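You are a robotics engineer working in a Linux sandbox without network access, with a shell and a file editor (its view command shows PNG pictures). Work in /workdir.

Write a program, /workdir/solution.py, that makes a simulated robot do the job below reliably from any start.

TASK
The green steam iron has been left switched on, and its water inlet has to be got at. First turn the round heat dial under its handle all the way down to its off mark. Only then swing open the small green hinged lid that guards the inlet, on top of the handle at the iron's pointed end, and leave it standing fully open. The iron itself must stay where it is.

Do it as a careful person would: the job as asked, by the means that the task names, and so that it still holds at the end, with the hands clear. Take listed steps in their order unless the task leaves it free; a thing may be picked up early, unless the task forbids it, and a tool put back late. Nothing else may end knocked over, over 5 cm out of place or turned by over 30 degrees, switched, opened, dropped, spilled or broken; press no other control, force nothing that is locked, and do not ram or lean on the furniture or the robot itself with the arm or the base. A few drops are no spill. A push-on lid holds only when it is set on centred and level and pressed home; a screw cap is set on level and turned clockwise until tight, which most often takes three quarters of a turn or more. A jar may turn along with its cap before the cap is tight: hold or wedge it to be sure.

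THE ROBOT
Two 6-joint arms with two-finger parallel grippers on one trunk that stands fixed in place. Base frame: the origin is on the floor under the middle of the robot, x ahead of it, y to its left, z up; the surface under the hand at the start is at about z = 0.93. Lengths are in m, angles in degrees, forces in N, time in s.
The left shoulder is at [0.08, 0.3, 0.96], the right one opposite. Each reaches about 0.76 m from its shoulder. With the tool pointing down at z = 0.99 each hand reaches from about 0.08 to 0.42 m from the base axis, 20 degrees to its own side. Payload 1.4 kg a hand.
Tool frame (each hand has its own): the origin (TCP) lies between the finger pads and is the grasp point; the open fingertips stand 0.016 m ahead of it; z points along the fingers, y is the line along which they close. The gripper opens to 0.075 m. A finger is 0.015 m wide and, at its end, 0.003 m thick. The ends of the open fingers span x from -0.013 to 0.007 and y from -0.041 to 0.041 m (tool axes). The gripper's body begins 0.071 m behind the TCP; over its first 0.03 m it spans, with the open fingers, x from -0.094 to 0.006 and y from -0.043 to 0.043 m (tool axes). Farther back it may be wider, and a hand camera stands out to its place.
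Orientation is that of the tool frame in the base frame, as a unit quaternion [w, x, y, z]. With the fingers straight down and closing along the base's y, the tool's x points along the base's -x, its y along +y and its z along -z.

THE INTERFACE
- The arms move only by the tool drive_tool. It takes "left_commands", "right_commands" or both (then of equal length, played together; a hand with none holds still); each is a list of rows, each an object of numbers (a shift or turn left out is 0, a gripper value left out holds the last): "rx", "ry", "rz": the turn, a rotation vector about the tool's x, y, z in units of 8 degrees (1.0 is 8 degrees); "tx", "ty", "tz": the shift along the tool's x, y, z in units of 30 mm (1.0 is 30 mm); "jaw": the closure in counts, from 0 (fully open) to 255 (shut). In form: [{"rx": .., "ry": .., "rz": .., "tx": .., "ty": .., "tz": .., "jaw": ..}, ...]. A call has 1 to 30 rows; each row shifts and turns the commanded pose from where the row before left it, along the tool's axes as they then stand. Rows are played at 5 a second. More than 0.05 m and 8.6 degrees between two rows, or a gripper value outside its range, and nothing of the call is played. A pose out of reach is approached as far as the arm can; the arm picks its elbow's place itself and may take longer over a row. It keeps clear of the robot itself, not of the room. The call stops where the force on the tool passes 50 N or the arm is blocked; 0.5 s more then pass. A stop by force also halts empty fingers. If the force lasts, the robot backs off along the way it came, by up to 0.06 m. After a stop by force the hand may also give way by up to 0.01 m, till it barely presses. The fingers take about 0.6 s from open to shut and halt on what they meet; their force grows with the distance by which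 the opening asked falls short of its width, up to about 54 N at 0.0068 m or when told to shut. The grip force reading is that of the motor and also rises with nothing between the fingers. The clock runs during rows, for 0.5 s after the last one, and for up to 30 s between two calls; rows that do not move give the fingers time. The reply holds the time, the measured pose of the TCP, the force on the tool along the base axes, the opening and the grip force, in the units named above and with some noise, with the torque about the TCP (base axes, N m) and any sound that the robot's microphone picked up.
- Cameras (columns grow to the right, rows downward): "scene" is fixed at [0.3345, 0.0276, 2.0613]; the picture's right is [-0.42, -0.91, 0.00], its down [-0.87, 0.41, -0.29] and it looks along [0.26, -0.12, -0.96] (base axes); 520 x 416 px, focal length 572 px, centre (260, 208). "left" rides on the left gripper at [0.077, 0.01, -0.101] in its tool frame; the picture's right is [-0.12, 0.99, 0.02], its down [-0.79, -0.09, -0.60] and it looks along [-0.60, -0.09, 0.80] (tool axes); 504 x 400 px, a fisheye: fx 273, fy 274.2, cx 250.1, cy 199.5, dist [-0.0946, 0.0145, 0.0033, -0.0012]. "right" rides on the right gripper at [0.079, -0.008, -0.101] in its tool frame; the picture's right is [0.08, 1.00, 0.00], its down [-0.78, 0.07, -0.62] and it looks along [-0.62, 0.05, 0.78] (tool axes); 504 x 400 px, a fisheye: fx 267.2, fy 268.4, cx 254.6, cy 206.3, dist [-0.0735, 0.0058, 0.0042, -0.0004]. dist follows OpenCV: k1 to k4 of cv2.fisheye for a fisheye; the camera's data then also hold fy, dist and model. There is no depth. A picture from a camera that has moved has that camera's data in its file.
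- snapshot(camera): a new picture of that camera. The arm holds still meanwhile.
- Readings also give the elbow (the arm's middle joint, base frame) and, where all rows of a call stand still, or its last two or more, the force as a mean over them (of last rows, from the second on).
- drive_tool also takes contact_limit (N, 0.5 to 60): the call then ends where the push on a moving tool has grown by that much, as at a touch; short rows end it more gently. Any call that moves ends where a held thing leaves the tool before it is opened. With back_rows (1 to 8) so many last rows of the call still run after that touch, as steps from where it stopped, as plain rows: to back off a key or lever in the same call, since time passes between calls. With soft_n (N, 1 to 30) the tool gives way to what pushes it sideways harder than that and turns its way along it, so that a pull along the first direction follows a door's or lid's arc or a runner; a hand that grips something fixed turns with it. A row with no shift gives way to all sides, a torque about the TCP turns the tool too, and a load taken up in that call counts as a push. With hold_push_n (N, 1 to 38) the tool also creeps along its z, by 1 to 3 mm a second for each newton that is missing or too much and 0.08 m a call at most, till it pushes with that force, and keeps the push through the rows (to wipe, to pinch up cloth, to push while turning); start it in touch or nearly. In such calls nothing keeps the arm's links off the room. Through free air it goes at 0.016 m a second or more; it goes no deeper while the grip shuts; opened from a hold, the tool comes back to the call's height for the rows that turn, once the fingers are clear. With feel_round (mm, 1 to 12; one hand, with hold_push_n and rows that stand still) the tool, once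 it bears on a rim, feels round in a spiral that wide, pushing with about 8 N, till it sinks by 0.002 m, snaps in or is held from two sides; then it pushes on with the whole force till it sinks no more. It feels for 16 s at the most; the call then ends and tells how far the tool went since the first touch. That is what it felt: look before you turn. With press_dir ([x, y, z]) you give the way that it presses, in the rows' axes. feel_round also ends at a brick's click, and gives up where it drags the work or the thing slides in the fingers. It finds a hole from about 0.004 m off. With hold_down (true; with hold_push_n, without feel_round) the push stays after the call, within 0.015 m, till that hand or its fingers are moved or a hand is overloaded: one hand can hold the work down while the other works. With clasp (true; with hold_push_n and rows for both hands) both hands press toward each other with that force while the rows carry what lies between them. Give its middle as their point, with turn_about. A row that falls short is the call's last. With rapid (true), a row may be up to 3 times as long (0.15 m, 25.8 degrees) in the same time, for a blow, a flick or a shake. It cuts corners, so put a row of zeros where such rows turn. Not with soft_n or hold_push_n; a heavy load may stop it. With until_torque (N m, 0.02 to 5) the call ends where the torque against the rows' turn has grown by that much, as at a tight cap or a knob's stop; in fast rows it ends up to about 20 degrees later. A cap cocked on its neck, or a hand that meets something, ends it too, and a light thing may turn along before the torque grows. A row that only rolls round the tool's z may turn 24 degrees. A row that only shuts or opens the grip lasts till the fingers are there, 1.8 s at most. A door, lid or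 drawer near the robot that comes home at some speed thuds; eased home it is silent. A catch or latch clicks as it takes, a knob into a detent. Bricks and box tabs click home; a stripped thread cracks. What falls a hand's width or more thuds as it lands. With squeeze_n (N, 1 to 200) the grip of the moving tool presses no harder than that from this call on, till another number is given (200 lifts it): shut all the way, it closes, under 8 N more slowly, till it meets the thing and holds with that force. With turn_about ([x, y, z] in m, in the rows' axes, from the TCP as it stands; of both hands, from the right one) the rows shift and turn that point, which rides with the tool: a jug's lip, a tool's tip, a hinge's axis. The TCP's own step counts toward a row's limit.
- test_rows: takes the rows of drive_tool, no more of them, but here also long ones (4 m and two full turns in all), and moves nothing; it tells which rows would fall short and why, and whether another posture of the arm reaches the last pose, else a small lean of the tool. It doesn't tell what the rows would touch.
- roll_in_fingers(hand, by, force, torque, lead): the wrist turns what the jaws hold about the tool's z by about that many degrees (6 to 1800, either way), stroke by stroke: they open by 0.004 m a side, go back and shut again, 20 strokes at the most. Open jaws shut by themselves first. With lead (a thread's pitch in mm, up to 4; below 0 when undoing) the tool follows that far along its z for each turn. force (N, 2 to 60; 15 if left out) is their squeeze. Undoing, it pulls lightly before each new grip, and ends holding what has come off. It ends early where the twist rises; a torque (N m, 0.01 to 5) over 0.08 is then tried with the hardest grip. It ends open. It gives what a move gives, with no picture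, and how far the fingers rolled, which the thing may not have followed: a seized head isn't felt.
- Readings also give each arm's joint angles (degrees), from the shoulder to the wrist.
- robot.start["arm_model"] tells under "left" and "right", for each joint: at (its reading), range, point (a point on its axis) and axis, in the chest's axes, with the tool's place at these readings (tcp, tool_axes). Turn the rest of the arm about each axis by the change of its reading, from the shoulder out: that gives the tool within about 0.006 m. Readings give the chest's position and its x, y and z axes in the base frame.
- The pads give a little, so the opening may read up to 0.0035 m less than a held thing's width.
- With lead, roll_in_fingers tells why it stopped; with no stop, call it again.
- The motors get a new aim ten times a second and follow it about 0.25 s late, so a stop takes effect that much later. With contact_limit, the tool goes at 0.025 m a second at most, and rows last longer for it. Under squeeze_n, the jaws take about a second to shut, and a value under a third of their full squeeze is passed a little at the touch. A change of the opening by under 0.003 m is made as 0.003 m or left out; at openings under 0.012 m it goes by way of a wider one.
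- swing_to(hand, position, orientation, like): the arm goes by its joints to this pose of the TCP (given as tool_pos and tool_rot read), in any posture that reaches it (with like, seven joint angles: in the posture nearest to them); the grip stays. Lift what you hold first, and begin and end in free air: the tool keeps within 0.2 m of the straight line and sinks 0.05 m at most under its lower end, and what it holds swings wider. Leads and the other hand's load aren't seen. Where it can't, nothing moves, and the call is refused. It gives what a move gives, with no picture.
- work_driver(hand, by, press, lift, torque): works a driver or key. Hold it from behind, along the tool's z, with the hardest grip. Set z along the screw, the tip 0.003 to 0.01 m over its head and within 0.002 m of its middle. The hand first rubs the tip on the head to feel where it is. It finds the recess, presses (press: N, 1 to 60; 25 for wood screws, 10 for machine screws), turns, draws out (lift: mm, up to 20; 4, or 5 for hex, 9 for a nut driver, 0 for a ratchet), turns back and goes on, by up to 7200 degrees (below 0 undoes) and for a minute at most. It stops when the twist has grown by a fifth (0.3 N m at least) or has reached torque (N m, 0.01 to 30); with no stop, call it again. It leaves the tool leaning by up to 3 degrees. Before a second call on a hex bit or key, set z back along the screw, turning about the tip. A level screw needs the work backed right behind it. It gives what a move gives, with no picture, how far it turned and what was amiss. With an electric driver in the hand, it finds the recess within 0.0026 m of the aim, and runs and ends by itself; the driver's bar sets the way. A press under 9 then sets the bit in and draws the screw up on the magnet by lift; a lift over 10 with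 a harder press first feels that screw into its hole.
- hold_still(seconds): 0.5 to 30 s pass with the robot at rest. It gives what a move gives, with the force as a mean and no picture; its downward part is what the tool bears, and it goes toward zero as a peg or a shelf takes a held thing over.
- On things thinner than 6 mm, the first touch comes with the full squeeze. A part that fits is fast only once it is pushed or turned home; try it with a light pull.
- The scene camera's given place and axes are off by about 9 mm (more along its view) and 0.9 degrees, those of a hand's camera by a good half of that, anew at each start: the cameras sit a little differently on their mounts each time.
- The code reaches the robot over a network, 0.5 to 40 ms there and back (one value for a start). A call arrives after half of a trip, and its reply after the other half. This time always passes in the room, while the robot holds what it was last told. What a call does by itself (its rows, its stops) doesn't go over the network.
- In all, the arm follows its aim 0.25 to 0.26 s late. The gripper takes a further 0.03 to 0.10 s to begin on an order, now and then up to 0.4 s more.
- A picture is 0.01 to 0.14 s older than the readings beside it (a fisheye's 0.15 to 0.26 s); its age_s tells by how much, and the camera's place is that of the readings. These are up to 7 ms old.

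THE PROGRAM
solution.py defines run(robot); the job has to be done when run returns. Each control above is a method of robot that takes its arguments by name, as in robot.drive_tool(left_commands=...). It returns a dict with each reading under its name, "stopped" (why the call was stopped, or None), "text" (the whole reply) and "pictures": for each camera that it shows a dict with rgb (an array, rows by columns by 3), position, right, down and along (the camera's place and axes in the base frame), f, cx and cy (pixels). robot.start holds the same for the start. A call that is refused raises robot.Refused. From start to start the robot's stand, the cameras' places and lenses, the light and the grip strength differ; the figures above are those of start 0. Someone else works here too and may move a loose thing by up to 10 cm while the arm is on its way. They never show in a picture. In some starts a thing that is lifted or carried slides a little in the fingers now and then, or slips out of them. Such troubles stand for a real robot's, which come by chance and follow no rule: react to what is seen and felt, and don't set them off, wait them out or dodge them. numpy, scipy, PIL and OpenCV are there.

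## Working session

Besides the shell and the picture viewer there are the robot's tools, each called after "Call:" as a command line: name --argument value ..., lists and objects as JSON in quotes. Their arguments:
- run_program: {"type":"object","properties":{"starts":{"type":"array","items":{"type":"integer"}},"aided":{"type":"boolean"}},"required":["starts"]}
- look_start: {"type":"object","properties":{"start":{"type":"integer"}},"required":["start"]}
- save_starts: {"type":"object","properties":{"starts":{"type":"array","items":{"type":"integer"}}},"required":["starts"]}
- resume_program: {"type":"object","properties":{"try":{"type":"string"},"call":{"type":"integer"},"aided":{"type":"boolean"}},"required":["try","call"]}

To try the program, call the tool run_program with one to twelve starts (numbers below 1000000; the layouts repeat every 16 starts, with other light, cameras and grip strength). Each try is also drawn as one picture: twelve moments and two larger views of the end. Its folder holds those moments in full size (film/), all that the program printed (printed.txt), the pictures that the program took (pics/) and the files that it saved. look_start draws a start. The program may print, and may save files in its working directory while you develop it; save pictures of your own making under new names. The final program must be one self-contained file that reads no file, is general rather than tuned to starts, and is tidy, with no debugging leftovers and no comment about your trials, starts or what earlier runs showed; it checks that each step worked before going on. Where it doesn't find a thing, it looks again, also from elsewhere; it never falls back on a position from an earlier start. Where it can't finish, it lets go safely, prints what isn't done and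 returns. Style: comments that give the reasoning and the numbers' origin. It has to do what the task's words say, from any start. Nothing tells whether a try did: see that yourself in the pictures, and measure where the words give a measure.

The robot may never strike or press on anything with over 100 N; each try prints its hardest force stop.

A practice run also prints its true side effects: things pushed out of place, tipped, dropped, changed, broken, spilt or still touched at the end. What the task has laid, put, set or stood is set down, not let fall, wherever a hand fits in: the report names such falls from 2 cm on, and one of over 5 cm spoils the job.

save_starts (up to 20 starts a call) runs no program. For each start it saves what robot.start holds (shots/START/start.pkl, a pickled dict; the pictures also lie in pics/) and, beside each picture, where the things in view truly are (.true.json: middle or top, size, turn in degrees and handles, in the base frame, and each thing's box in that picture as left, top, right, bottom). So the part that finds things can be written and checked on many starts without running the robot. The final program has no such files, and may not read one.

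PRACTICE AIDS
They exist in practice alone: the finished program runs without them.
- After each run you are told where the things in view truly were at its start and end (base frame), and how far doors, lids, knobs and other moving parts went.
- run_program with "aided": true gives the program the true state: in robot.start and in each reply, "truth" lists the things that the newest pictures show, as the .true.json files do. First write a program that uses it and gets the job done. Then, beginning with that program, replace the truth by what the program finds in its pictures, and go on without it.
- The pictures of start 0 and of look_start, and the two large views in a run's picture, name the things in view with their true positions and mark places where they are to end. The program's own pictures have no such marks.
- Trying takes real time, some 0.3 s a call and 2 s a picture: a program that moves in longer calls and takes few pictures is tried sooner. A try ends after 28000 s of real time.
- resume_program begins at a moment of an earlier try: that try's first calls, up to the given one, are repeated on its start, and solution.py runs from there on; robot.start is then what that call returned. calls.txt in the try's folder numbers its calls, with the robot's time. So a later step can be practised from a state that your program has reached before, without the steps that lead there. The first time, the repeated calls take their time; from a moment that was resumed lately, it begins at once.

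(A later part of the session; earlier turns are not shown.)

```bash
cd /workdir && cat src/d_job.py && cat dev/hook.py
```

```text
# ---------------------------------------------------------------------------
# Getting to the iron
# ---------------------------------------------------------------------------

# Places are mm in the iron's frame, where the robot is on the side of negative y. A posture is
# the heading, pitch and roll of the fingers there. At a roll of 90 they lie flat, their straight
# edge and the camera towards the iron's heel.
FLAT = 90
# The tallest thing on the table, a jug, reaches 0.09 m over the dial, and the scene picture alone
# gives the dial's height only to 0.1 m.
TRAVEL_HEIGHT = 0.24
LOOKOUTS = [(0, -190, 170), (-50, -170, 150), (50, -210, 160)]
MOVED = 12 * MM         # looks at an iron that stands still agree to about 5 mm


def raise_hand(hand):
    """Lift the hand straight up off its starting place, which may be below the table's edge."""
    arm, tips = hand.arm, hand.tips(hand.arm.goal)[:3, 3]
    heading = arm.goal[0] * arm.axes[0, 2] / DEG
    pitch, path = 90, [arm.goal]
    for z in np.linspace(tips[2], max(hand.iron[2, 3] + TRAVEL_HEIGHT, tips[2] + 0.06), 7)[1:]:
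        # The wrist cannot point straight down from high up, so the fingers tip outwards.
        for pitch in range(pitch - 5, -30, -5):
            joints, miss = hand.joints_for(pointing((*tips[:2], z), heading, pitch, 0), path[-1])
            if miss < 3 * MM:
                break
        path.append(joints)
    hand.swing(path[1:])
    hand.raised = path[-1]


def lookout(hand, number=0):
    return hand.viewpoint(LOOKOUTS[number], hand.outwards(), 42, 0)


def survey(hand, guesses, posture):
    """Find the iron with the hand's camera, and measure it from places that differ in distance,
    bearing and roll, which is what parts its size from the errors of the joints."""
    for number in range(len(LOOKOUTS)):
        hand.swing([lookout(hand, number)])
        hand.arm.learn_sag()
        sighting = (hand.mount is not None or hand.find_fingers()) and hand.sight(guesses, 70)
        if sighting:
            break
    else:
        raise Unfinished("the hand's camera doesn't find the iron")
    sightings, out = [sighting], hand.outwards()
    hand.calibrate(sightings)
    side = np.sign(out - 90)
    for place, turned in (((-40 * side, -135, 100), (out - 12 * side, 40, 0)),
                          ((40 * side, -140, 110), (out, 32, FLAT / 2)), (DIAL_VIEWS[0], posture)):
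        hand.move([hand.tips(hand.viewpoint(place, *turned))])
        hand.arm.learn_sag()
        sighting = hand.sight([(hand.iron @ pose((0, y * MM, 0)), hand.size) for y in (0, -15, 15)], 40)
        if not sighting or hand.calibrate(sightings + [sighting]) > 4:
            raise Unfinished("the iron isn't where it was seen before")
        sightings.append(sighting)


def go_and_look(hand, place, posture, stride=20 * MM):
    hand.move([hand.at(place, *posture)], stride)
    hand.arm.learn_sag()
    shift = hand.look()
    if shift is None or shift > MOVED:
        raise Unfinished("the iron isn't where it was seen before")


def read(hand, scores, angles, sure, places, posture):
    """Read the dial's or the lid's angle from one place after another, until a picture is clear."""
    for place in places:
        go_and_look(hand, place, posture)
        score = scores(hand.view, hand.placed, angles)
        note("read", angle=angles[score.argmax()], score=score.max(), truth=tr(hand)[:2])
        if score.max() > sure:
            return angles[score.argmax()]
    raise Unfinished("no picture shows clearly how it stands")


def stroke(hand, posture, path, push, rise, most):
    """Push the fingertips along a path (a point to each mm) until they stand at a stop near its end.

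    The arm is too soft to do that by position alone, so a force is added, which push(force, point
    number) turns into a vector. It grows by up to `rise` N a step, to `most` N, while the tips lag,
    and halves when they run ahead. Returns whether the stop was felt."""
    def progress():
        distances = np.linalg.norm(path - hand.where(), axis=1)
        return distances.argmin(), distances.min()

    (here, _), force, stalls, stood = progress(), 0, 0, hand.iron
    for _ in range(60):
        before, goal = here, min(here + 4, len(path) - 1)
        hand.move([hand.at(path[goal], *posture)], 2 * MM, push(force, goal))
        hand.look()
        here, astray = progress()
        note("step", hand=hand, force=force, here=here, n=len(path), astray=astray, slid=difference(stood, hand.iron)[:3] / MM)
        if astray > 10 or here == len(path) - 1:
            return False    # slipped off
        stalls = stalls + 1 if here <= before and (here > len(path) - 16 or force == most) else 0
        if stalls == 2:
            return force < most
        lag = goal - here
        force = force / 2 if lag < -3 else np.clip(force + rise * lag / 4, 0, most)
    return False


# ---------------------------------------------------------------------------
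# The two steps
# ---------------------------------------------------------------------------

# Pictures give the dial's and the lid's angle only to a few degrees. So a step is done when its
# end is seen and, besides, the stop was felt or a further push has changed nothing.
READ_ERROR = 5

DIAL_VIEWS = [(35, -70, 60), (45, -110, 90), (25, -60, 35), (60, -80, 45)]
# Steeper than 25 degrees the fingers would meet the handle, flatter than 18 their wedge would lie
# on the rim; beyond these headings the gripper or the camera would meet the handle's posts.
DIAL_POSTURES = [(heading, pitch, FLAT) for pitch in (23, 21, 19) for heading in (95, 101, 86, 78, 70)]
DIAL_SPAN = [(-24, 12, 7), (5, -26, 7)]


def dial_setting(hand, posture):
    # Both ribs together score about 0.28, one alone at most 0.15.
    return read(hand, dial_scores, np.arange(-12, DIAL_RANGE + 12, 1.5), 0.22, DIAL_VIEWS, posture)


def push_rib(hand, posture, setting):
    """The dial is too flat, and too close under the handle, to be gripped and turned. So the shut
    fingers are set on its face behind a rib, and push that clockwise, round the heel's side."""
    radius, behind, height = 27, 17, DIAL_TOP + 3    # the tips' middle trails the rib by 17 degrees
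    rib = max(angle for angle in RIBS_AT_OFF + min(setting, DIAL_RANGE) if angle <= 300)
    angles = np.arange(rib + behind + 17, RIBS_AT_OFF[1] + behind - 20, -1 / radius / DEG) * DEG
    spokes = np.c_[np.cos(angles), np.sin(angles), 0 * angles]
    path = radius * spokes + (0, 0, height)

    def push(force, number):
        # Pressing down harder than along keeps the tips from riding over the rib, and the iron
        # from sliding. Rolling on the rib draws them inwards, so they are steered back.
        steer = 0.3 * (radius - np.linalg.norm(hand.where()[:2]))
        return force * np.cross(spokes[number], (0, 0, 1)) + steer * spokes[number] - (0, 0, max(4, 0.6 * force))

    try:
        # Come in from the pointed end's side: the cord may hang over the handle further back.
        hand.move([hand.at((35, -55, 25), *posture), hand.at((24, -30, 19), *posture)], 10 * MM)
        go_and_look(hand, path[0] + (0, 0, 10), posture, 6 * MM)
        hand.move([hand.at(path[0] - (0, 0, 2), *posture)], 3 * MM)
        hand.move([hand.at(path[0], *posture)], 3 * MM, push(0, 0) * (0, 0, 1))
        return stroke(hand, posture, path, push, 1, 16)
    finally:
        # Let off where the tips stand and lift them, so that they don't drag the dial back.
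        x, y, _ = hand.where()
        hand.move([hand.at((x, y, height), *posture)], 3 * MM)
        hand.move([hand.at((x, y - 2, 17), *posture)], 3 * MM)
        hand.move([hand.at((x + 15, -45, 20), *posture), hand.at((25, -65, 30), *posture)], 8 * MM)


def turn_dial_off(hand, posture):
    setting = dial_setting(hand, posture)
    for _ in range(5):
        before, felt_stop = setting, push_rib(hand, posture, setting)
        setting = dial_setting(hand, posture)
        if setting <= READ_ERROR and (felt_stop or before <= READ_ERROR):
            return
    raise Unfinished(f"it still stands {setting:.0f} degrees from off")


LID_VIEWS = [(120, -65, 55), (120, -95, 75), (115, -50, 40), (110, -70, 95)]
# Nearly level, so that the wedge fits under the lid, and from the heel's side, which keeps the
# gripper away from whatever stands beyond the iron's point.
LID_POSTURES = [(heading, pitch, FLAT) for pitch in (15, 9) for heading in (70, 78, 62, 86, 95)]
LID_SPAN = [(146, 0, 25), (115, 2, 75)]


def lid_opening(hand, posture):
    # The right opening scores about 0.7, the others below 0.45.
    opening = read(hand, lid_scores, np.arange(-4, LID_RANGE + 10, 1.5), 0.5, LID_VIEWS, posture)
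    hand.shape = iron_shape(opening)
    return opening


def push_lid(hand, posture, opening):
    """Slide the fingers' straight edge up the iron's nose, under the lid's lip, and swing it up."""
    # The edge is 6 mm from the tips' middle. Seen from the hinge it stands at the lid's opening
    # less 48 degrees; it moves in from the lip as the gap widens.
    centre, below = HINGE + (6, -3, 0), 48
    angles = np.arange(max(opening - below - 20, -28), LID_RANGE - below + 18, 1 / 31 / DEG)
    radius, angles = np.interp(angles, (-28, 0), (39, 31)), angles * DEG
    path = centre + np.c_[radius * np.cos(angles), 0 * angles, radius * np.sin(angles)]
    ways = np.c_[-np.sin(angles + 12 * DEG), 0 * angles, np.cos(angles + 12 * DEG)]
    try:
        hand.move([hand.at((146, -45, 36), *posture)], 12 * MM)
        go_and_look(hand, (147, -4, 33), posture, 8 * MM)
        # Rather too low than too high: the nose guides the edge up into the gap.
        aim = np.array([142, -4, 26.0])
        for _ in range(3):
            hand.move([hand.at(aim, *posture)], 3 * MM)
            note("step", hand=hand)
            if hand.where()[2] < 30:
                break
            aim[2] -= 4
        hand.move([hand.at(aim - (6, 0, -1), *posture), hand.at(path[0], *posture)], 3 * MM)
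        return stroke(hand, posture, path, lambda force, number: force * ways[number], 0.5, 5)
    finally:
        # Leave along the hinge's axis, which can neither shut nor strain the lid.
        x, y, z = hand.where()
        hand.move([hand.at((x + 2, y, z), *posture)], 3 * MM)
        hand.move([hand.at((x + 6, -55, z), *posture)], 8 * MM)


def open_lid(hand, posture):
    opening = lid_opening(hand, posture)
    for _ in range(4):
        before, felt_stop = opening, push_lid(hand, posture, opening)
        opening = lid_opening(hand, posture)
        if opening >= LID_RANGE - READ_ERROR and (felt_stop or before >= LID_RANGE - READ_ERROR):
            return
    raise Unfinished(f"it stands only {opening:.0f} degrees open")


# ---------------------------------------------------------------------------
# The job
# ---------------------------------------------------------------------------

def posture_for(hand, postures, span):
    """The first of the postures in which the hand gets to these places, with some reach to spare."""
    for posture in postures:
        reached = [hand.reaching(hand.at(place, *posture)) for place in span]
        if all(miss < 0.5 * MM and joints[2] > LEAST_ELBOW + 12 * DEG for joints, miss in reached):
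            return posture
    return None


class Job:
    def __init__(self, robot):
        self.robot = robot
        self.hands = [Hand(Arm(robot, side)) for side in ("right", "left")]
        self.busy = None        # the hand that is out at the iron
        self.guesses = []       # poses and sizes of the iron that agree with the scene picture

    def find_iron(self):
        scene = View(self.robot.snapshot(camera="scene")["pictures"]["scene"])
        share, placed = spot_iron(scene)
        note("scene", share=share)
        if placed is None:
            raise Unfinished("the scene camera doesn't show the iron")
        # The tilts stand for the hand's own error, which isn't known yet.
        self.guesses = [(scene.frame @ resized(placed, size) @ pose(turn=(0, tilt * DEG, 0)), size)
                        for size in USUAL_SIZE + np.array([0, -0.1, -0.05, 0.05, 0.1]) for tilt in (0, -4, 4)]
        for hand in self.hands:
            hand.iron, hand.size = self.guesses[0]
        lid = apply(self.guesses[0][0], HINGE * MM)
        self.hands.sort(key=lambda hand: np.linalg.norm(hand.arm.pivots[0] - lid))

    def withdraw(self):
        """Take the busy hand up and back to the trunk."""
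        hand, self.busy = self.busy, None
        if hand is not None and hand.raised is not None:
            hand.swing([lookout(hand), hand.raised])

    def hand_for(self, postures, span):
        """Bring out a hand that reaches. Only its own survey tells that for sure."""
        if self.busy is not None and posture_for(self.busy, postures, span):
            return self.busy
        self.withdraw()
        self.find_iron()
        for hand in self.hands:
            if np.linalg.norm(hand.iron[:3, 3] - hand.arm.pivots[0]) < 0.85:
                self.busy = hand
                if hand.raised is None:
                    raise_hand(hand)
                survey(hand, self.guesses, (np.clip(hand.outwards(), 80, 100), 23, FLAT))
                if posture_for(hand, postures, span):
                    return hand
                self.withdraw()
        raise Unfinished("neither arm reaches it")

    def carry_out(self, step, postures, span):
        """Do a step; after a mishap, draw back and start from a new search for the iron."""
        for tries_left in (2, 1, 0):
            try:
                hand = self.hand_for(postures, span)
                note("posture", side=hand.arm.side, posture=posture_for(hand, postures, span))
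                return step(hand, posture_for(hand, postures, span))
            except Unfinished as trouble:
                note("TROUBLE", why=str(trouble))
                if not tries_left:
                    raise
                self.withdraw()


def run(robot):
    job, undone = Job(robot), "The dial isn't off, so the lid was left alone"
    try:
        job.carry_out(turn_dial_off, DIAL_POSTURES, DIAL_SPAN)
        undone = "The dial is off, but the lid isn't fully open"
        job.carry_out(open_lid, LID_POSTURES, LID_SPAN)
        print("The dial is off and the lid stands fully open.")
    except (Unfinished, robot.Refused) as trouble:
        print(f"{undone}: {trouble}.")
    try:
        job.withdraw()
    except (Unfinished, robot.Refused) as trouble:
        print(f"The hand isn't drawn right back: {trouble}.")

import pickle as _pk, traceback as _tb
np.set_printoptions(suppress=True,precision=1,linewidth=200)
_N=[0]; _STATE={}
_TR=open('trace.txt','w')
def _p(*a,**k): print(*a,**k,file=_TR,flush=True)
def _draw(view,placed,hand,name):
    rgb=(cv2.cvtColor(view.lab,cv2.COLOR_Lab2BGR).clip(0,1)**0.8*255).astype(np.uint8)
    im=cv2.resize(rgb,None,fx=2,fy=2,interpolation=cv2.INTER_CUBIC)
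    o=hand.shape.outline(view,placed)
    if len(o):
        off,w=view.nearest_edges(o,3)
        for p,f,ww in zip(o.pixel,off,w): cv2.circle(im,tuple(int(round(v)) for v in p*2+.5),1,(255,0,0) if ww<.3 else (0,255,0) if abs(f)<1 else (0,0,255),-1)
    cv2.imwrite(name,im)
def tr(hand):
    T={t['name']:t for t in hand.arm.reply.get('truth') or []}
    return [T[n]['now'] for n in ('iron heat dial','iron filler lid') if n in T]+[T[n]['pivot'] for n in ('iron heat dial',) if n in T]
def note(kind,**k):
    h=k.get('hand')
    if kind=='TROUBLE': print(kind,k)
    if kind=='sight':
        _N[0]+=1; _draw(k['view'],k['placed'],h,'fit%02d.jpg'%_N[0])
        tip=apply(inverse(resized(k['placed'],h.size))@inverse(h.mount),TIP)/MM/h.size
        _STATE['share']=k['share']; _STATE['quiet']=any(f.name=='stroke' for f in _tb.extract_stack())
        if not _STATE['quiet']: _p('  [s%d c%d %.2f]'%(_N[0],_STATE['robot'].n,k['share']),tip,end=' ')
        _STATE['robot'].log.append(('sight',_N[0],dict(placed=k['placed'],size=h.size,mount=h.mount,iron=h.iron,offsets=h.offsets,side=h.arm.side,goal=h.arm.goal,lead=h.arm.lead.copy(),command=h.arm.command,share=k['share'],push=h.arm.push,joints=h.arm.read_joints(),truth=h.arm.reply.get('truth'))))
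    elif kind=='calibrate': _p('  calib size %.3f'%h.size,'off',h.offsets/DEG,'iron',h.iron[:3,3]/MM,'hd %.1f'%(heading_of(h.iron)/DEG),'tilt',h.iron[2,:2]/DEG,'misfit',k['misfit'])
    elif kind=='step': _p('   ',*(['f %.1f %d/%d off %.0f'%(k['force'],k['here'],k['n'],k['astray'])] if 'force' in k else []),h.where(),'F',h.arm.reading('wrist_force')@h.iron[:3,:3],*tr(h),*(['slid',k['slid'],'%.2f'%_STATE['share']] if 'slid' in k else []))
    elif kind=='look': _STATE['quiet'] or _p('step',k['step'][:3]/MM,'%.1f'%(k['step'][5]/DEG))
    else: _p(' ',kind,{a:(np.round(b,3).tolist() if isinstance(b,(float,np.ndarray,np.floating)) else b) for a,b in k.items() if a!='hand'})
class _Rec:
    def __init__(s,r): s.r=r; s.start=r.start; s.Refused=r.Refused; s.log=[]; s.n=0; s.truth=None
    def __getattr__(s,name):
        def f(**k):
            out=getattr(s.r,name)(**k); s.n+=1; s.log.append((name,k,out))
            if out.get('stopped'): _p('  STOPPED',s.n,out['stopped'])
            for l in out['text'].split('\n'):
                if name=='drive_tool' and not l.startswith(('left_','right_','t:','chest','stops so far','left joints','right joints')): _p('  TEXT',s.n,l)
            if out.get('truth') and out.get('pictures'):
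                T={t['name']:t for t in out['truth']}; s.truth=T
                pass
            return out
        return f
_run=run
def run(robot):
    r=_Rec(robot); _STATE['robot']=r
    try: _run(r)
    except Exception: print(_tb.format_exc())
    finally: _pk.dump(dict(start=r.start,log=r.log),open('log.pkl','wb'))
```

```bash
cd /workdir && cat src/a_vision.py src/b_models.py
```

```text
import cv2
import numpy as np
from scipy.interpolate import PchipInterpolator, interp1d
from scipy.optimize import least_squares
from scipy.spatial.transform import Rotation

MM = 0.001
DEG = np.pi / 180


class Unfinished(Exception):
    """A step cannot be completed; the message says why."""


# ---------------------------------------------------------------------------
# Poses are 4 x 4 matrices.
# ---------------------------------------------------------------------------

def pose(shift=(0, 0, 0), turn=(0, 0, 0)):
    out = np.eye(4)
    out[:3, :3] = cv2.Rodrigues(np.array(turn, float))[0]
    out[:3, 3] = shift
    return out


def pose_from_axes(origin, axes):
    out = pose(origin)
    u, _, vt = np.linalg.svd(np.array(axes, float).T)   # the given axes are rounded
    out[:3, :3] = u @ vt
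    return out


def inverse(frame):
    return np.linalg.inv(frame)


def apply(frame, points):
    return np.asarray(points, float) @ frame[:3, :3].T + frame[:3, 3]


def difference(a, b):
    """The shift and the turn, in a's axes, that take pose a to pose b."""
    step = inverse(a) @ b
    return np.r_[step[:3, 3], Rotation.from_matrix(step[:3, :3]).as_rotvec()]


def unit(vectors):
    return vectors / (np.linalg.norm(vectors, axis=-1, keepdims=True) + 1e-15)


def pointing(place, heading, pitch, roll):
    """A tool pose from its compass heading, its dip below level and its roll (degrees).
    At no roll the fingers close sideways and the camera hangs below them."""
    return (pose(place, (0, 0, heading * DEG)) @ pose(turn=(0, (90 + pitch) * DEG, 0))
            @ pose(turn=(0, 0, roll * DEG)))


# ---------------------------------------------------------------------------
# Pictures
# ---------------------------------------------------------------------------

class View:
    """A picture with its lens, and the means to find edges in it."""

    def __init__(self, picture):
        self.frame = pose_from_axes(picture["position"],
                                    [picture[k] for k in ("right", "down", "along")])
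        self.focal = np.array([picture["f"], picture.get("fy", picture["f"])])
        self.centre = np.array([picture["cx"], picture["cy"]])
        fisheye = picture.get("model") == "fisheye"
        self.bend = np.r_[picture["dist"][::-1], 1] if fisheye else None
        self.lab = cv2.cvtColor(np.float32(picture["rgb"]) / 255, cv2.COLOR_RGB2Lab)
        # Green against red counts double: it parts the iron from wood and from beige.
        self.colour = cv2.GaussianBlur(self.lab * np.float32([1, 2, 1]), (0, 0), 0.7)
        self.usable = np.zeros(self.lab.shape[:2], np.uint8)
        self.usable[4:-4, 4:-4] = 1
        if fisheye:     # its corners are black from about one focal length outwards
            rows, columns = np.indices(self.usable.shape)
            self.usable[np.hypot(columns - self.centre[0], rows - self.centre[1])
                        > 0.95 * self.focal[0]] = 0
        self._edge_maps = None

    def pixels(self, points):
        """Where points given in the camera's frame appear."""
        if self.bend is None:
            return points[..., :2] / points[..., 2:] * self.focal + self.centre
        radius = np.hypot(points[..., 0], points[..., 1]) + 1e-12
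        angle = np.arctan2(radius, points[..., 2])
        stretch = angle * np.polyval(self.bend, np.minimum(angle, 1.3) ** 2) / radius
        return points[..., :2] * stretch[..., None] * self.focal + self.centre

    def ray(self, pixel):
        """The direction, in the camera's frame, that a pixel looks in."""
        flat = (np.asarray(pixel, float) - self.centre) / self.focal
        if self.bend is None:
            return unit(np.r_[flat, 1])
        angle = radius = np.linalg.norm(flat)
        for _ in range(10):
            angle = radius / np.polyval(self.bend, min(angle, 1.3) ** 2)
        return np.r_[unit(flat) * np.sin(angle), np.cos(angle)]

    def sample(self, image, pixels):
        pixels = np.float32(pixels)
        grid = pixels if pixels.ndim == 3 else pixels[None]
        values = cv2.remap(image, grid[..., 0], grid[..., 1], cv2.INTER_LINEAR,
                           borderMode=cv2.BORDER_REPLICATE)
        return values if pixels.ndim == 3 else values[0]

    def edge_maps(self):
        """For eight directions: how much more edge runs that way than across it (half size)."""
        if self._edge_maps is None:
            dx, dy = (cv2.Sobel(self.colour, -1, *order, scale=0.25) for order in ((1, 0), (0, 1)))
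            maps = []
            for angle in np.arange(8) * np.pi / 8:
                step = np.linalg.norm(dx * np.cos(angle) + dy * np.sin(angle), axis=2)
                across = np.linalg.norm(dy * np.cos(angle) - dx * np.sin(angle), axis=2)
                edge = np.float32(np.maximum(step - 1.5 * across, 0) / (step + 8))
                maps.append(cv2.GaussianBlur(cv2.dilate(edge, np.ones((3, 3))), (0, 0), 1)[::2, ::2])
            self._edge_maps = np.array(maps)
        return self._edge_maps

    def nearest_edges(self, outline, reach):
        """For each outline point: how far out along its normal an edge lies, and its weight."""
        steps = np.arange(-reach - 1, reach + 1.01, 0.5)
        line = outline.pixel[:, None] + steps[None, :, None] * outline.normal[:, None]
        along = outline.normal[:, None, ::-1] * [1.2, -1.2]
        colour = sum(self.sample(self.colour, line + k * along) for k in (-1, 0, 1)) / 3
        change, steps = colour[:, 4:] - colour[:, :-4], steps[2:-2]
        size = np.linalg.norm(change, axis=2)
        # Leaving a dark part, the picture should get lighter or redder.
        trust = np.where(outline.sense[:, None] * (change[..., 0] + change[..., 1]) < 0, 0.35, 1)
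        peak = np.zeros(size.shape, bool)
        peak[:, 1:-1] = (size[:, 1:-1] >= size[:, :-2]) & (size[:, 1:-1] > size[:, 2:])
        merit = peak * trust * size / (size + 8) * np.exp(-(steps / reach) ** 2)
        i, k = np.arange(len(size)), merit.argmax(1).clip(1, len(steps) - 2)
        before, top, after = size[i, k - 1], size[i, k], size[i, k + 1]
        offset = steps[k] + 0.25 * np.clip((before - after) / (before - 2 * top + after - 1e-9), -1, 1)
        # Grain makes steps of about 2 Lab units; from 10 on an edge is certain.
        return offset, peak[i, k] * trust[i, k] * np.clip((top - 2) / 8, 0, 1)


# ---------------------------------------------------------------------------
# Shapes, and matching their outlines to pictures
# ---------------------------------------------------------------------------

DARK, BEIGE, AMBER = range(3)


class Outline:
    """Visible outline points: on the shape, in the picture, their outward normals there,
    the part they belong to and whether it gets lighter (1) or darker (-1) outwards."""

    def __init__(self, *columns):
        self.columns = columns
        self.point, self.pixel, self.normal, self.part, self.sense = columns

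    def __getitem__(self, chosen):
        return Outline(*(column[chosen] for column in self.columns))

    def __len__(self):
        return len(self.point)


class Shape:
    """A solid made of parts, each a tone and a stack of rings of points (mm)."""

    def __init__(self, parts):
        corners, faces, edges, part = [], [], [], []
        for number, (_, rings) in enumerate(parts):
            caps = np.repeat(rings[[0, -1]].mean(1, keepdims=True), rings.shape[1], 1)
            grid = np.concatenate([caps[:1], rings, caps[1:]]) * MM
            here = np.arange(grid[..., 0].size).reshape(grid.shape[:2]) + len(corners)
            beside = np.roll(here, -1, 1)
            face = here[:-1] - len(corners) + len(faces)
            corners.extend(grid.reshape(-1, 3))
            faces.extend(np.stack([here[:-1], beside[:-1], beside[1:], here[1:]], -1).reshape(-1, 4))
            # An edge is its two corners and the two faces that meet in it.
            edges.extend(np.stack([beside[:-1], beside[1:], face, np.roll(face, -1, 1)], -1).reshape(-1, 4))
            edges.extend(np.stack([here[1:-1], beside[1:-1], face[:-1], face[1:]], -1).reshape(-1, 4))
            part.extend([number] * face.size)
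        self.corners, self.faces, self.edges, self.part = map(np.array, (corners, faces, edges, part))
        self.tone = np.array([tone for tone, _ in parts])[self.part]
        quad = self.corners[self.faces]
        self.middle = quad.mean(1)
        area = np.cross(quad[:, 2] - quad[:, 0], quad[:, 3] - quad[:, 1])
        outwards = np.sign(np.bincount(self.part, (area * self.middle).sum(1)))
        self.normal = unit(area) * outwards[self.part, None]

    def outline(self, view, placed):
        """The outline that view would show, with the shape at `placed` in the camera's frame."""
        eye = inverse(placed)[:3, 3]
        depth = np.linalg.norm(self.middle - eye, axis=1)
        away = ((self.middle - eye) * self.normal).sum(1) / depth
        # Paint the face numbers far to near, at double size, to learn what hides what.
        height, width = view.usable.shape
        painted = np.full((2 * height, 2 * width), -1, np.int32)
        quads = np.int32(np.round(view.pixels(apply(placed, self.corners)) * 16))[self.faces]
        front = np.flatnonzero(away < 0)
        for face in front[np.argsort(-depth[front])]:
            cv2.fillConvexPoly(painted, quads[face], int(face), shift=3)

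        a, b, left, right = self.edges[(away[self.edges[:, 2]] < 0) != (away[self.edges[:, 3]] < 0)].T
        point = (self.corners[a] + self.corners[b]) / 2
        out = unit(self.normal[left] * abs(away[right, None]) + self.normal[right] * abs(away[left, None]))
        pixel = view.pixels(apply(placed, point))
        normal = unit(view.pixels(apply(placed, point + 1e-4 * out)) - pixel)

        def face_at(distance):
            column, row = np.int32(np.round(2 * (pixel + distance * normal))).T
            return painted[row.clip(0, 2 * height - 1), column.clip(0, 2 * width - 1)]

        inner, outer = face_at(-0.8), face_at(1.2)
        stands_out = ((depth[outer] > np.linalg.norm(point - eye, axis=1) - 2 * MM)
                      & (self.tone[outer] != self.tone[left]))
        column, row = np.int32(pixel).T
        seen = ((inner >= 0) & (self.part[inner] == self.part[left]) & ((outer < 0) | stands_out)
                & (view.usable[row.clip(0, height - 1), column.clip(0, width - 1)] > 0)
                & (abs(normal).sum(1) > 0.5))
        sense = np.where(outer < 0, self.tone[left] == DARK, np.sign(self.tone[outer] - self.tone[left]))
        found = Outline(point, pixel, normal, self.part[left], sense)[seen]
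        cells = np.c_[found.pixel // 3, np.round(found.normal)]     # one point in 3 px is enough
        return found[np.unique(cells, axis=0, return_index=True)[1]]


def search(view, shape, guesses, reach):
    """Slide each guess's outline up to `reach` px about the picture.
    Returns (score, pose) of each guess's best place, the best first."""
    half = int(reach) // 2
    maps = np.pad(view.edge_maps(), ((0, 0), (half, half + 1), (half, half + 1)))
    results = []
    for placed in guesses:
        outline = shape.outline(view, placed)
        if len(outline) < 30:
            continue
        ways = np.int32(np.round(np.arctan2(outline.normal[:, 1], outline.normal[:, 0]) * 8 / np.pi)) % 8
        score = sum(maps[way, row:row + 2 * half + 1, column:column + 2 * half + 1]
                    for way, (column, row) in zip(ways, np.int32(np.round(outline.pixel / 2))))
        row, column = np.unravel_index(score.argmax(), score.shape)
        middle = outline.pixel.mean(0)
        swing = np.cross(view.ray(middle), view.ray(middle + 2 * np.array([column - half, row - half])))
        results.append((score.max() / (len(outline) + 20), pose(turn=swing) @ placed))
    return sorted(results, key=lambda result: -result[0])


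def pixel_rates(view, outline, placed, motions):
    """How fast the outline points move along their normals for each given motion of them."""
    return np.stack([((view.pixels(apply(placed, outline.point + 1e-6 * motion)) - outline.pixel)
                      * outline.normal).sum(1) / 1e-6 for motion in motions], 1)


def fit(sightings, placed, doubt, reaches=(8, 6, 4, 3, 3, 2.5, 2.5)):
    """Pull a pose onto the edges of (view, shape) pairs that share it.
    `doubt` (m, rad) is how far off the pose may be, `reaches` the px searched in each round.
    Returns the share of the outline that lies on edges, the pose and its covariance."""
    first, stiffness = placed, np.diag(np.repeat(doubt, 3) ** -2.0)
    for reach in reaches:
        firmness, pull, hits = stiffness.copy(), stiffness @ difference(placed, first), []
        for view, shape in sightings:
            outline = shape.outline(view, placed)
            if len(outline) < 30:
                return 0.0, first, inverse(stiffness)
            offset, weight = view.nearest_edges(outline, reach)
            rates = pixel_rates(view, outline, placed,
                                [*np.eye(3), *(np.cross(axis, outline.point) for axis in np.eye(3))])
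            hits.extend(weight * (abs(offset) < 1.2))
            weight = weight / (1 + (3 * offset / reach) ** 2) ** 2
            firmness += rates.T @ (rates * weight[:, None])
            pull += rates.T @ (weight * offset)
        step = np.linalg.solve(firmness, pull)
        placed = placed @ pose(step[:3], step[3:])
    return float(np.mean(hits)), placed, inverse(firmness)


# ---------------------------------------------------------------------------
# The iron and the fingers, as measured in close pictures from many sides
# ---------------------------------------------------------------------------

# The iron's frame: origin under the dial's middle, x towards the pointed end, z up.
# Sizes are mm on an iron 315 mm long; the size of the one at hand is measured in the run.
# A part is its squareness (2 is round) and its cross sections: middle (x, z), half axis
# within the iron's middle plane (x, z) and half width.
SEAM_Z = -52.2      # where the green body ends above the sole
BODY = 2.95, [(x, SEAM_Z, 0, height, width) for x, height, width in (
    (-137.7, 33.9, 66.9), (-120, 41.5, 71), (-100, 46.1, 71.1), (-40, 51.9, 65.6), (20, 51.4, 59.2),
    (60, 50.6, 53.3), (100, 49.4, 42.3), (130, 41, 26.9), (155, 23.3, 13.1), (174, 4.3, 2.5))]
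HANDLE = 3.05, [(-95.1, 46.9, 0.9, 17.5, 19.6), (-49.6, 51.9, 0.2, 15, 18.1), (-6.1, 52.6, 5.9, 15.2, 18.5),
                (41.3, 43.8, -0.2, 15.7, 22.9), (72.2, 37.3, 0.8, 19.3, 21.6), (104.1, 24, 6.8, 16, 22.2),
                (129.1, 2.5, 7.7, 12, 21.1), (145.8, -24.2, 7, 9.6, 15.9), (167.5, -45.8, 1.5, 1.9, 6.5)]
REAR_POST = 5, [(-104.3, -25, 29.9, 0, 32.6), (-104.1, -4.9, 28.2, 0, 32.3), (-108.1, 11, 21.4, 0, 27.6),
                (-102.9, 45, 21.6, 0, 28.4), (-106.4, 62, 15.6, 0, 28.4), (-112.1, 67.6, 9.2, 0, 23.8)]
FRONT_POST = 3, [(91.6, -10, 44.5, 0, 20.6), (91.1, 16, 27.7, 0, 20.7), (81.1, 25.3, 26.9, 0, 18.2)]
STEAM_BUTTON = 2.4, [(40, 62.8, 10.6, -1.5, 11.9), (40.3, 66.7, 10.3, -1, 11.2)]
SPRAY_BUTTON = 2, [(68.8, 57, 7.4, -1.9, 7.7), (70.4, 61.8, 5.6, -1.8, 5.6)]
DIAL_TOP, DIAL_RADIUS = 4.8, 34.0
DIAL = 2, [(0, -1, 34.8, 0, 34.8), (0, DIAL_TOP, DIAL_RADIUS, 0, DIAL_RADIUS)]
# Two radial ribs stand on the dial. At the off stop they point these ways (degrees
# anticlockwise from x); more heat turns them anticlockwise, by up to DIAL_RANGE.
RIBS_AT_OFF, DIAL_RANGE = np.array([30, 150]), 270
RIB_FROM, RIB_TO, RIB_HALF_WIDTH, RIB_TOP = 21, 33, 2.8, 7.8
# The lid is given from its hinge, as it lies when it is 15 degrees ajar.
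HINGE = np.array([89.7, 0, 51.3])
LID = 4, [(0, -0.5, 1.2, 2.7, 12.8), (14.9, -2.5, 0.4, 1.9, 14.2), (32.7, -8.4, 0.5, 2.1, 13.9),
          (41.6, -12.4, 0.7, 1.7, 6.5)]
LID_AS_GIVEN, LID_RANGE = 15, 85

# A finger's cross sections in the tool frame (mm): z, x from and to, y from and to.
FINGER = [(16, -3.5, 1.5, 0, 2), (12, -10.6, 6.3, 0, 1.8), (-13.7, -33.8, 6.3, 1, 6.3),
          (-53, -57.6, 6.3, 1.9, 22.6), (-66, -60, 6.3, 2.7, 23.5)]


def rings(part, around, count):
    squareness, sections = part[0], np.array(part[1], float)
    way = np.r_[0, np.cumsum(np.linalg.norm(np.diff(sections[:, :2], axis=0), axis=1))]
    x, z, dx, dz, width = PchipInterpolator(way, sections)(np.linspace(0, way[-1], count)).T[:, :, None]
    angle = np.linspace(0, 2 * np.pi, around, endpoint=False)
    radius = (abs(np.cos(angle)) ** squareness + abs(np.sin(angle)) ** squareness) ** (-1 / squareness)
    a, b = radius * np.cos(angle), radius * np.sin(angle)
    return np.stack([x + dx * a, width * b, z + dz * a], -1)


def lid_frame(opening):
    """The lid's pose on the iron (mm) when it is open by so many degrees."""
    return pose(HINGE, (0, (LID_AS_GIVEN - opening) * DEG, 0))


def iron_shape(opening=LID_AS_GIVEN, fine=2):
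    """The whole iron; its part 0 is the lid."""
    body = rings(BODY, 24 * fine, 30 * fine)
    body[..., 2] = np.maximum(body[..., 2], SEAM_Z)
    return Shape([(DARK, apply(lid_frame(opening), rings(LID, 10 * fine, 10 * fine))), (DARK, body),
                  (BEIGE, rings(HANDLE, 12 * fine, 30 * fine)), (DARK, rings(REAR_POST, 14 * fine, 12 * fine)),
                  (DARK, rings(FRONT_POST, 12 * fine, 5 * fine)), (BEIGE, rings(DIAL, 32 * fine, 2)),
                  (AMBER, rings(STEAM_BUTTON, 12 * fine, 2)), (DARK, rings(SPRAY_BUTTON, 8 * fine, 2))])


def finger_shape(opening):
    z = np.r_[np.arange(16, 12, -1), np.arange(12, -67, -1.5)]
    table = np.array(FINGER, float)[::-1].T
    x0, x1, y0, y1 = (np.interp(z, table[0], column) for column in table[1:])
    finger = np.stack([np.c_[x1, y0, z], np.c_[x1, y1, z], np.c_[x0, y1, z], np.c_[x0, y0, z]], 1)
    finger[..., 1] += opening / 2 / MM
    return Shape([(DARK, finger), (DARK, finger * [1, -1, 1])])


def hide_gripper(view, tool, opening=None):
    """Mark the gripper's body as unusable in a hand picture, and the fingers too if their
    opening is given. `tool` is the tool frame in the camera's."""
    hidden = np.zeros_like(view.usable)
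    block = [(x, y, z) for x in (8, -90) for y in np.linspace(-48, 48, 5) for z in (-62, -130)]
    cv2.fillConvexPoly(hidden, cv2.convexHull(np.int32(view.pixels(apply(tool, np.array(block) * MM)))), 1)
    if opening is not None:
        fingers = finger_shape(opening)
        for quad in np.int32(view.pixels(apply(tool, fingers.corners)))[fingers.faces]:
            cv2.fillConvexPoly(hidden, quad, 1)
    view.usable[cv2.dilate(hidden, np.ones((11, 11))) > 0] = 0


SURE_FIT = 0.62


def spot_iron(view):
    """Find the iron in the scene picture. Returns how well it fits, and its pose in the
    camera's frame if it were of the model's size: one picture cannot tell size from distance."""
    light, red, yellow = np.moveaxis(cv2.GaussianBlur(view.lab, (0, 0), 1.2), 2, 0)
    # Under any colour cast the iron is darker and greener than the picture's median, and
    # hardly yellower. An iron-sized patch of that counts, a whole floor of it does not.
    green = np.float32((light < np.median(light) + 5) & (red < np.median(red) - 2.5)
                       & (abs(yellow - np.median(yellow) + 4) < 10))
    patch = cv2.GaussianBlur(green, (0, 0), 14) - 0.8 * cv2.GaussianBlur(green, (0, 0), 45)
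    rough, to_camera, found = iron_shape(fine=1), inverse(view.frame), []
    for _ in range(6):
        spot = cv2.minMaxLoc(patch)[3]
        cv2.circle(patch, spot, 45, -1.0, -1)
        ray = view.frame[:3, :3] @ view.ray(spot)
        # Heights from a low table to a high counter, and every heading.
        places = [view.frame[:3, 3] + ray * (z - view.frame[2, 3]) / ray[2] for z in (0.74, 0.84, 0.94, 1.03)]
        guesses = [to_camera @ pose(place, (0, 0, heading * DEG))
                   for place in places for heading in range(0, 360, 10)]
        for _, placed in search(view, rough, guesses, 40)[:3]:
            for _ in range(2):      # it stands level: take out the tilt that the fit adds
                share, placed, _ = fit([(view, iron_shape())], placed, (0.05, 0.03), (6, 4, 3, 2.5))
                placed = to_camera @ levelled(view.frame @ placed)
            found.append((share, placed))
        if found and max(share for share, _ in found) > SURE_FIT:
            break
    return max(found, key=lambda result: result[0], default=(0.0, None))


def heading_of(frame):
    return np.arctan2(frame[1, 0], frame[0, 0])


def levelled(frame):
    return pose(frame[:3, 3], (0, 0, heading_of(frame)))


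def resized(placed, size):
    """The pose of an iron of another size that looks the same from the camera."""
    out = placed.copy()
    out[:3, 3] *= size
    return out


def dial_scores(view, placed, settings):
    """For each setting of the dial: how much darker the picture is where the ribs' sides would
    be than just beside the ribs. Their tops look like the dial's face and tell nothing."""
    foot = np.array([(RIB_FROM, -RIB_HALF_WIDTH), (RIB_TO, -RIB_HALF_WIDTH),
                     (RIB_TO, RIB_HALF_WIDTH), (RIB_FROM, RIB_HALF_WIDTH)])
    rib = np.array([[(*(a + along * (b - a)), DIAL_TOP + up * (RIB_TOP - DIAL_TOP))
                     for along in np.linspace(0.1, 0.9, 6) for up in (0.3, 0.7)]
                    for a, b in zip(foot, np.roll(foot, -1, 0))])
    areas = np.cross(np.c_[np.roll(foot, -1, 0) - foot, np.zeros(4)], [0, 0, 1])
    lightness = np.log(view.colour[..., 0] + 10)    # ratios hold under any light

    def brightness(angle):
        turned = placed @ pose(turn=(0, 0, angle * DEG))
        facing = np.maximum(((inverse(turned)[:3, 3] - rib.mean(1) * MM) * areas).sum(1), 0)
        pixels = view.pixels(apply(turned, rib * MM))
        if not view.sample(view.usable, pixels).all():
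            return np.nan
        return view.sample(lightness, pixels).mean(1) @ facing / facing.sum()

    # 18 degrees to either side is clear of a rib. Both ribs should show, so neither counts past 0.3.
    left, middle, right = (np.vectorize(brightness)(settings[:, None] + RIBS_AT_OFF + side) for side in (-18, 0, 18))
    return np.nan_to_num(0.3 * np.tanh(((left + right) / 2 - middle) / 0.3)).mean(1)


def lid_scores(view, placed, openings):
    """For each opening of the lid: the share of its outline that lies on edges."""
    lid, scores = Shape([(DARK, rings(LID, 20, 20))]), []
    for opening in openings:
        outline = lid.outline(view, placed @ resized(lid_frame(opening), MM))
        if len(outline) < 10:
            scores.append(0)
            continue
        offset, weight = view.nearest_edges(outline, 3)
        scores.append(np.mean(weight * np.exp(-(offset / 1.5) ** 2)))
    return np.array(scores)
```

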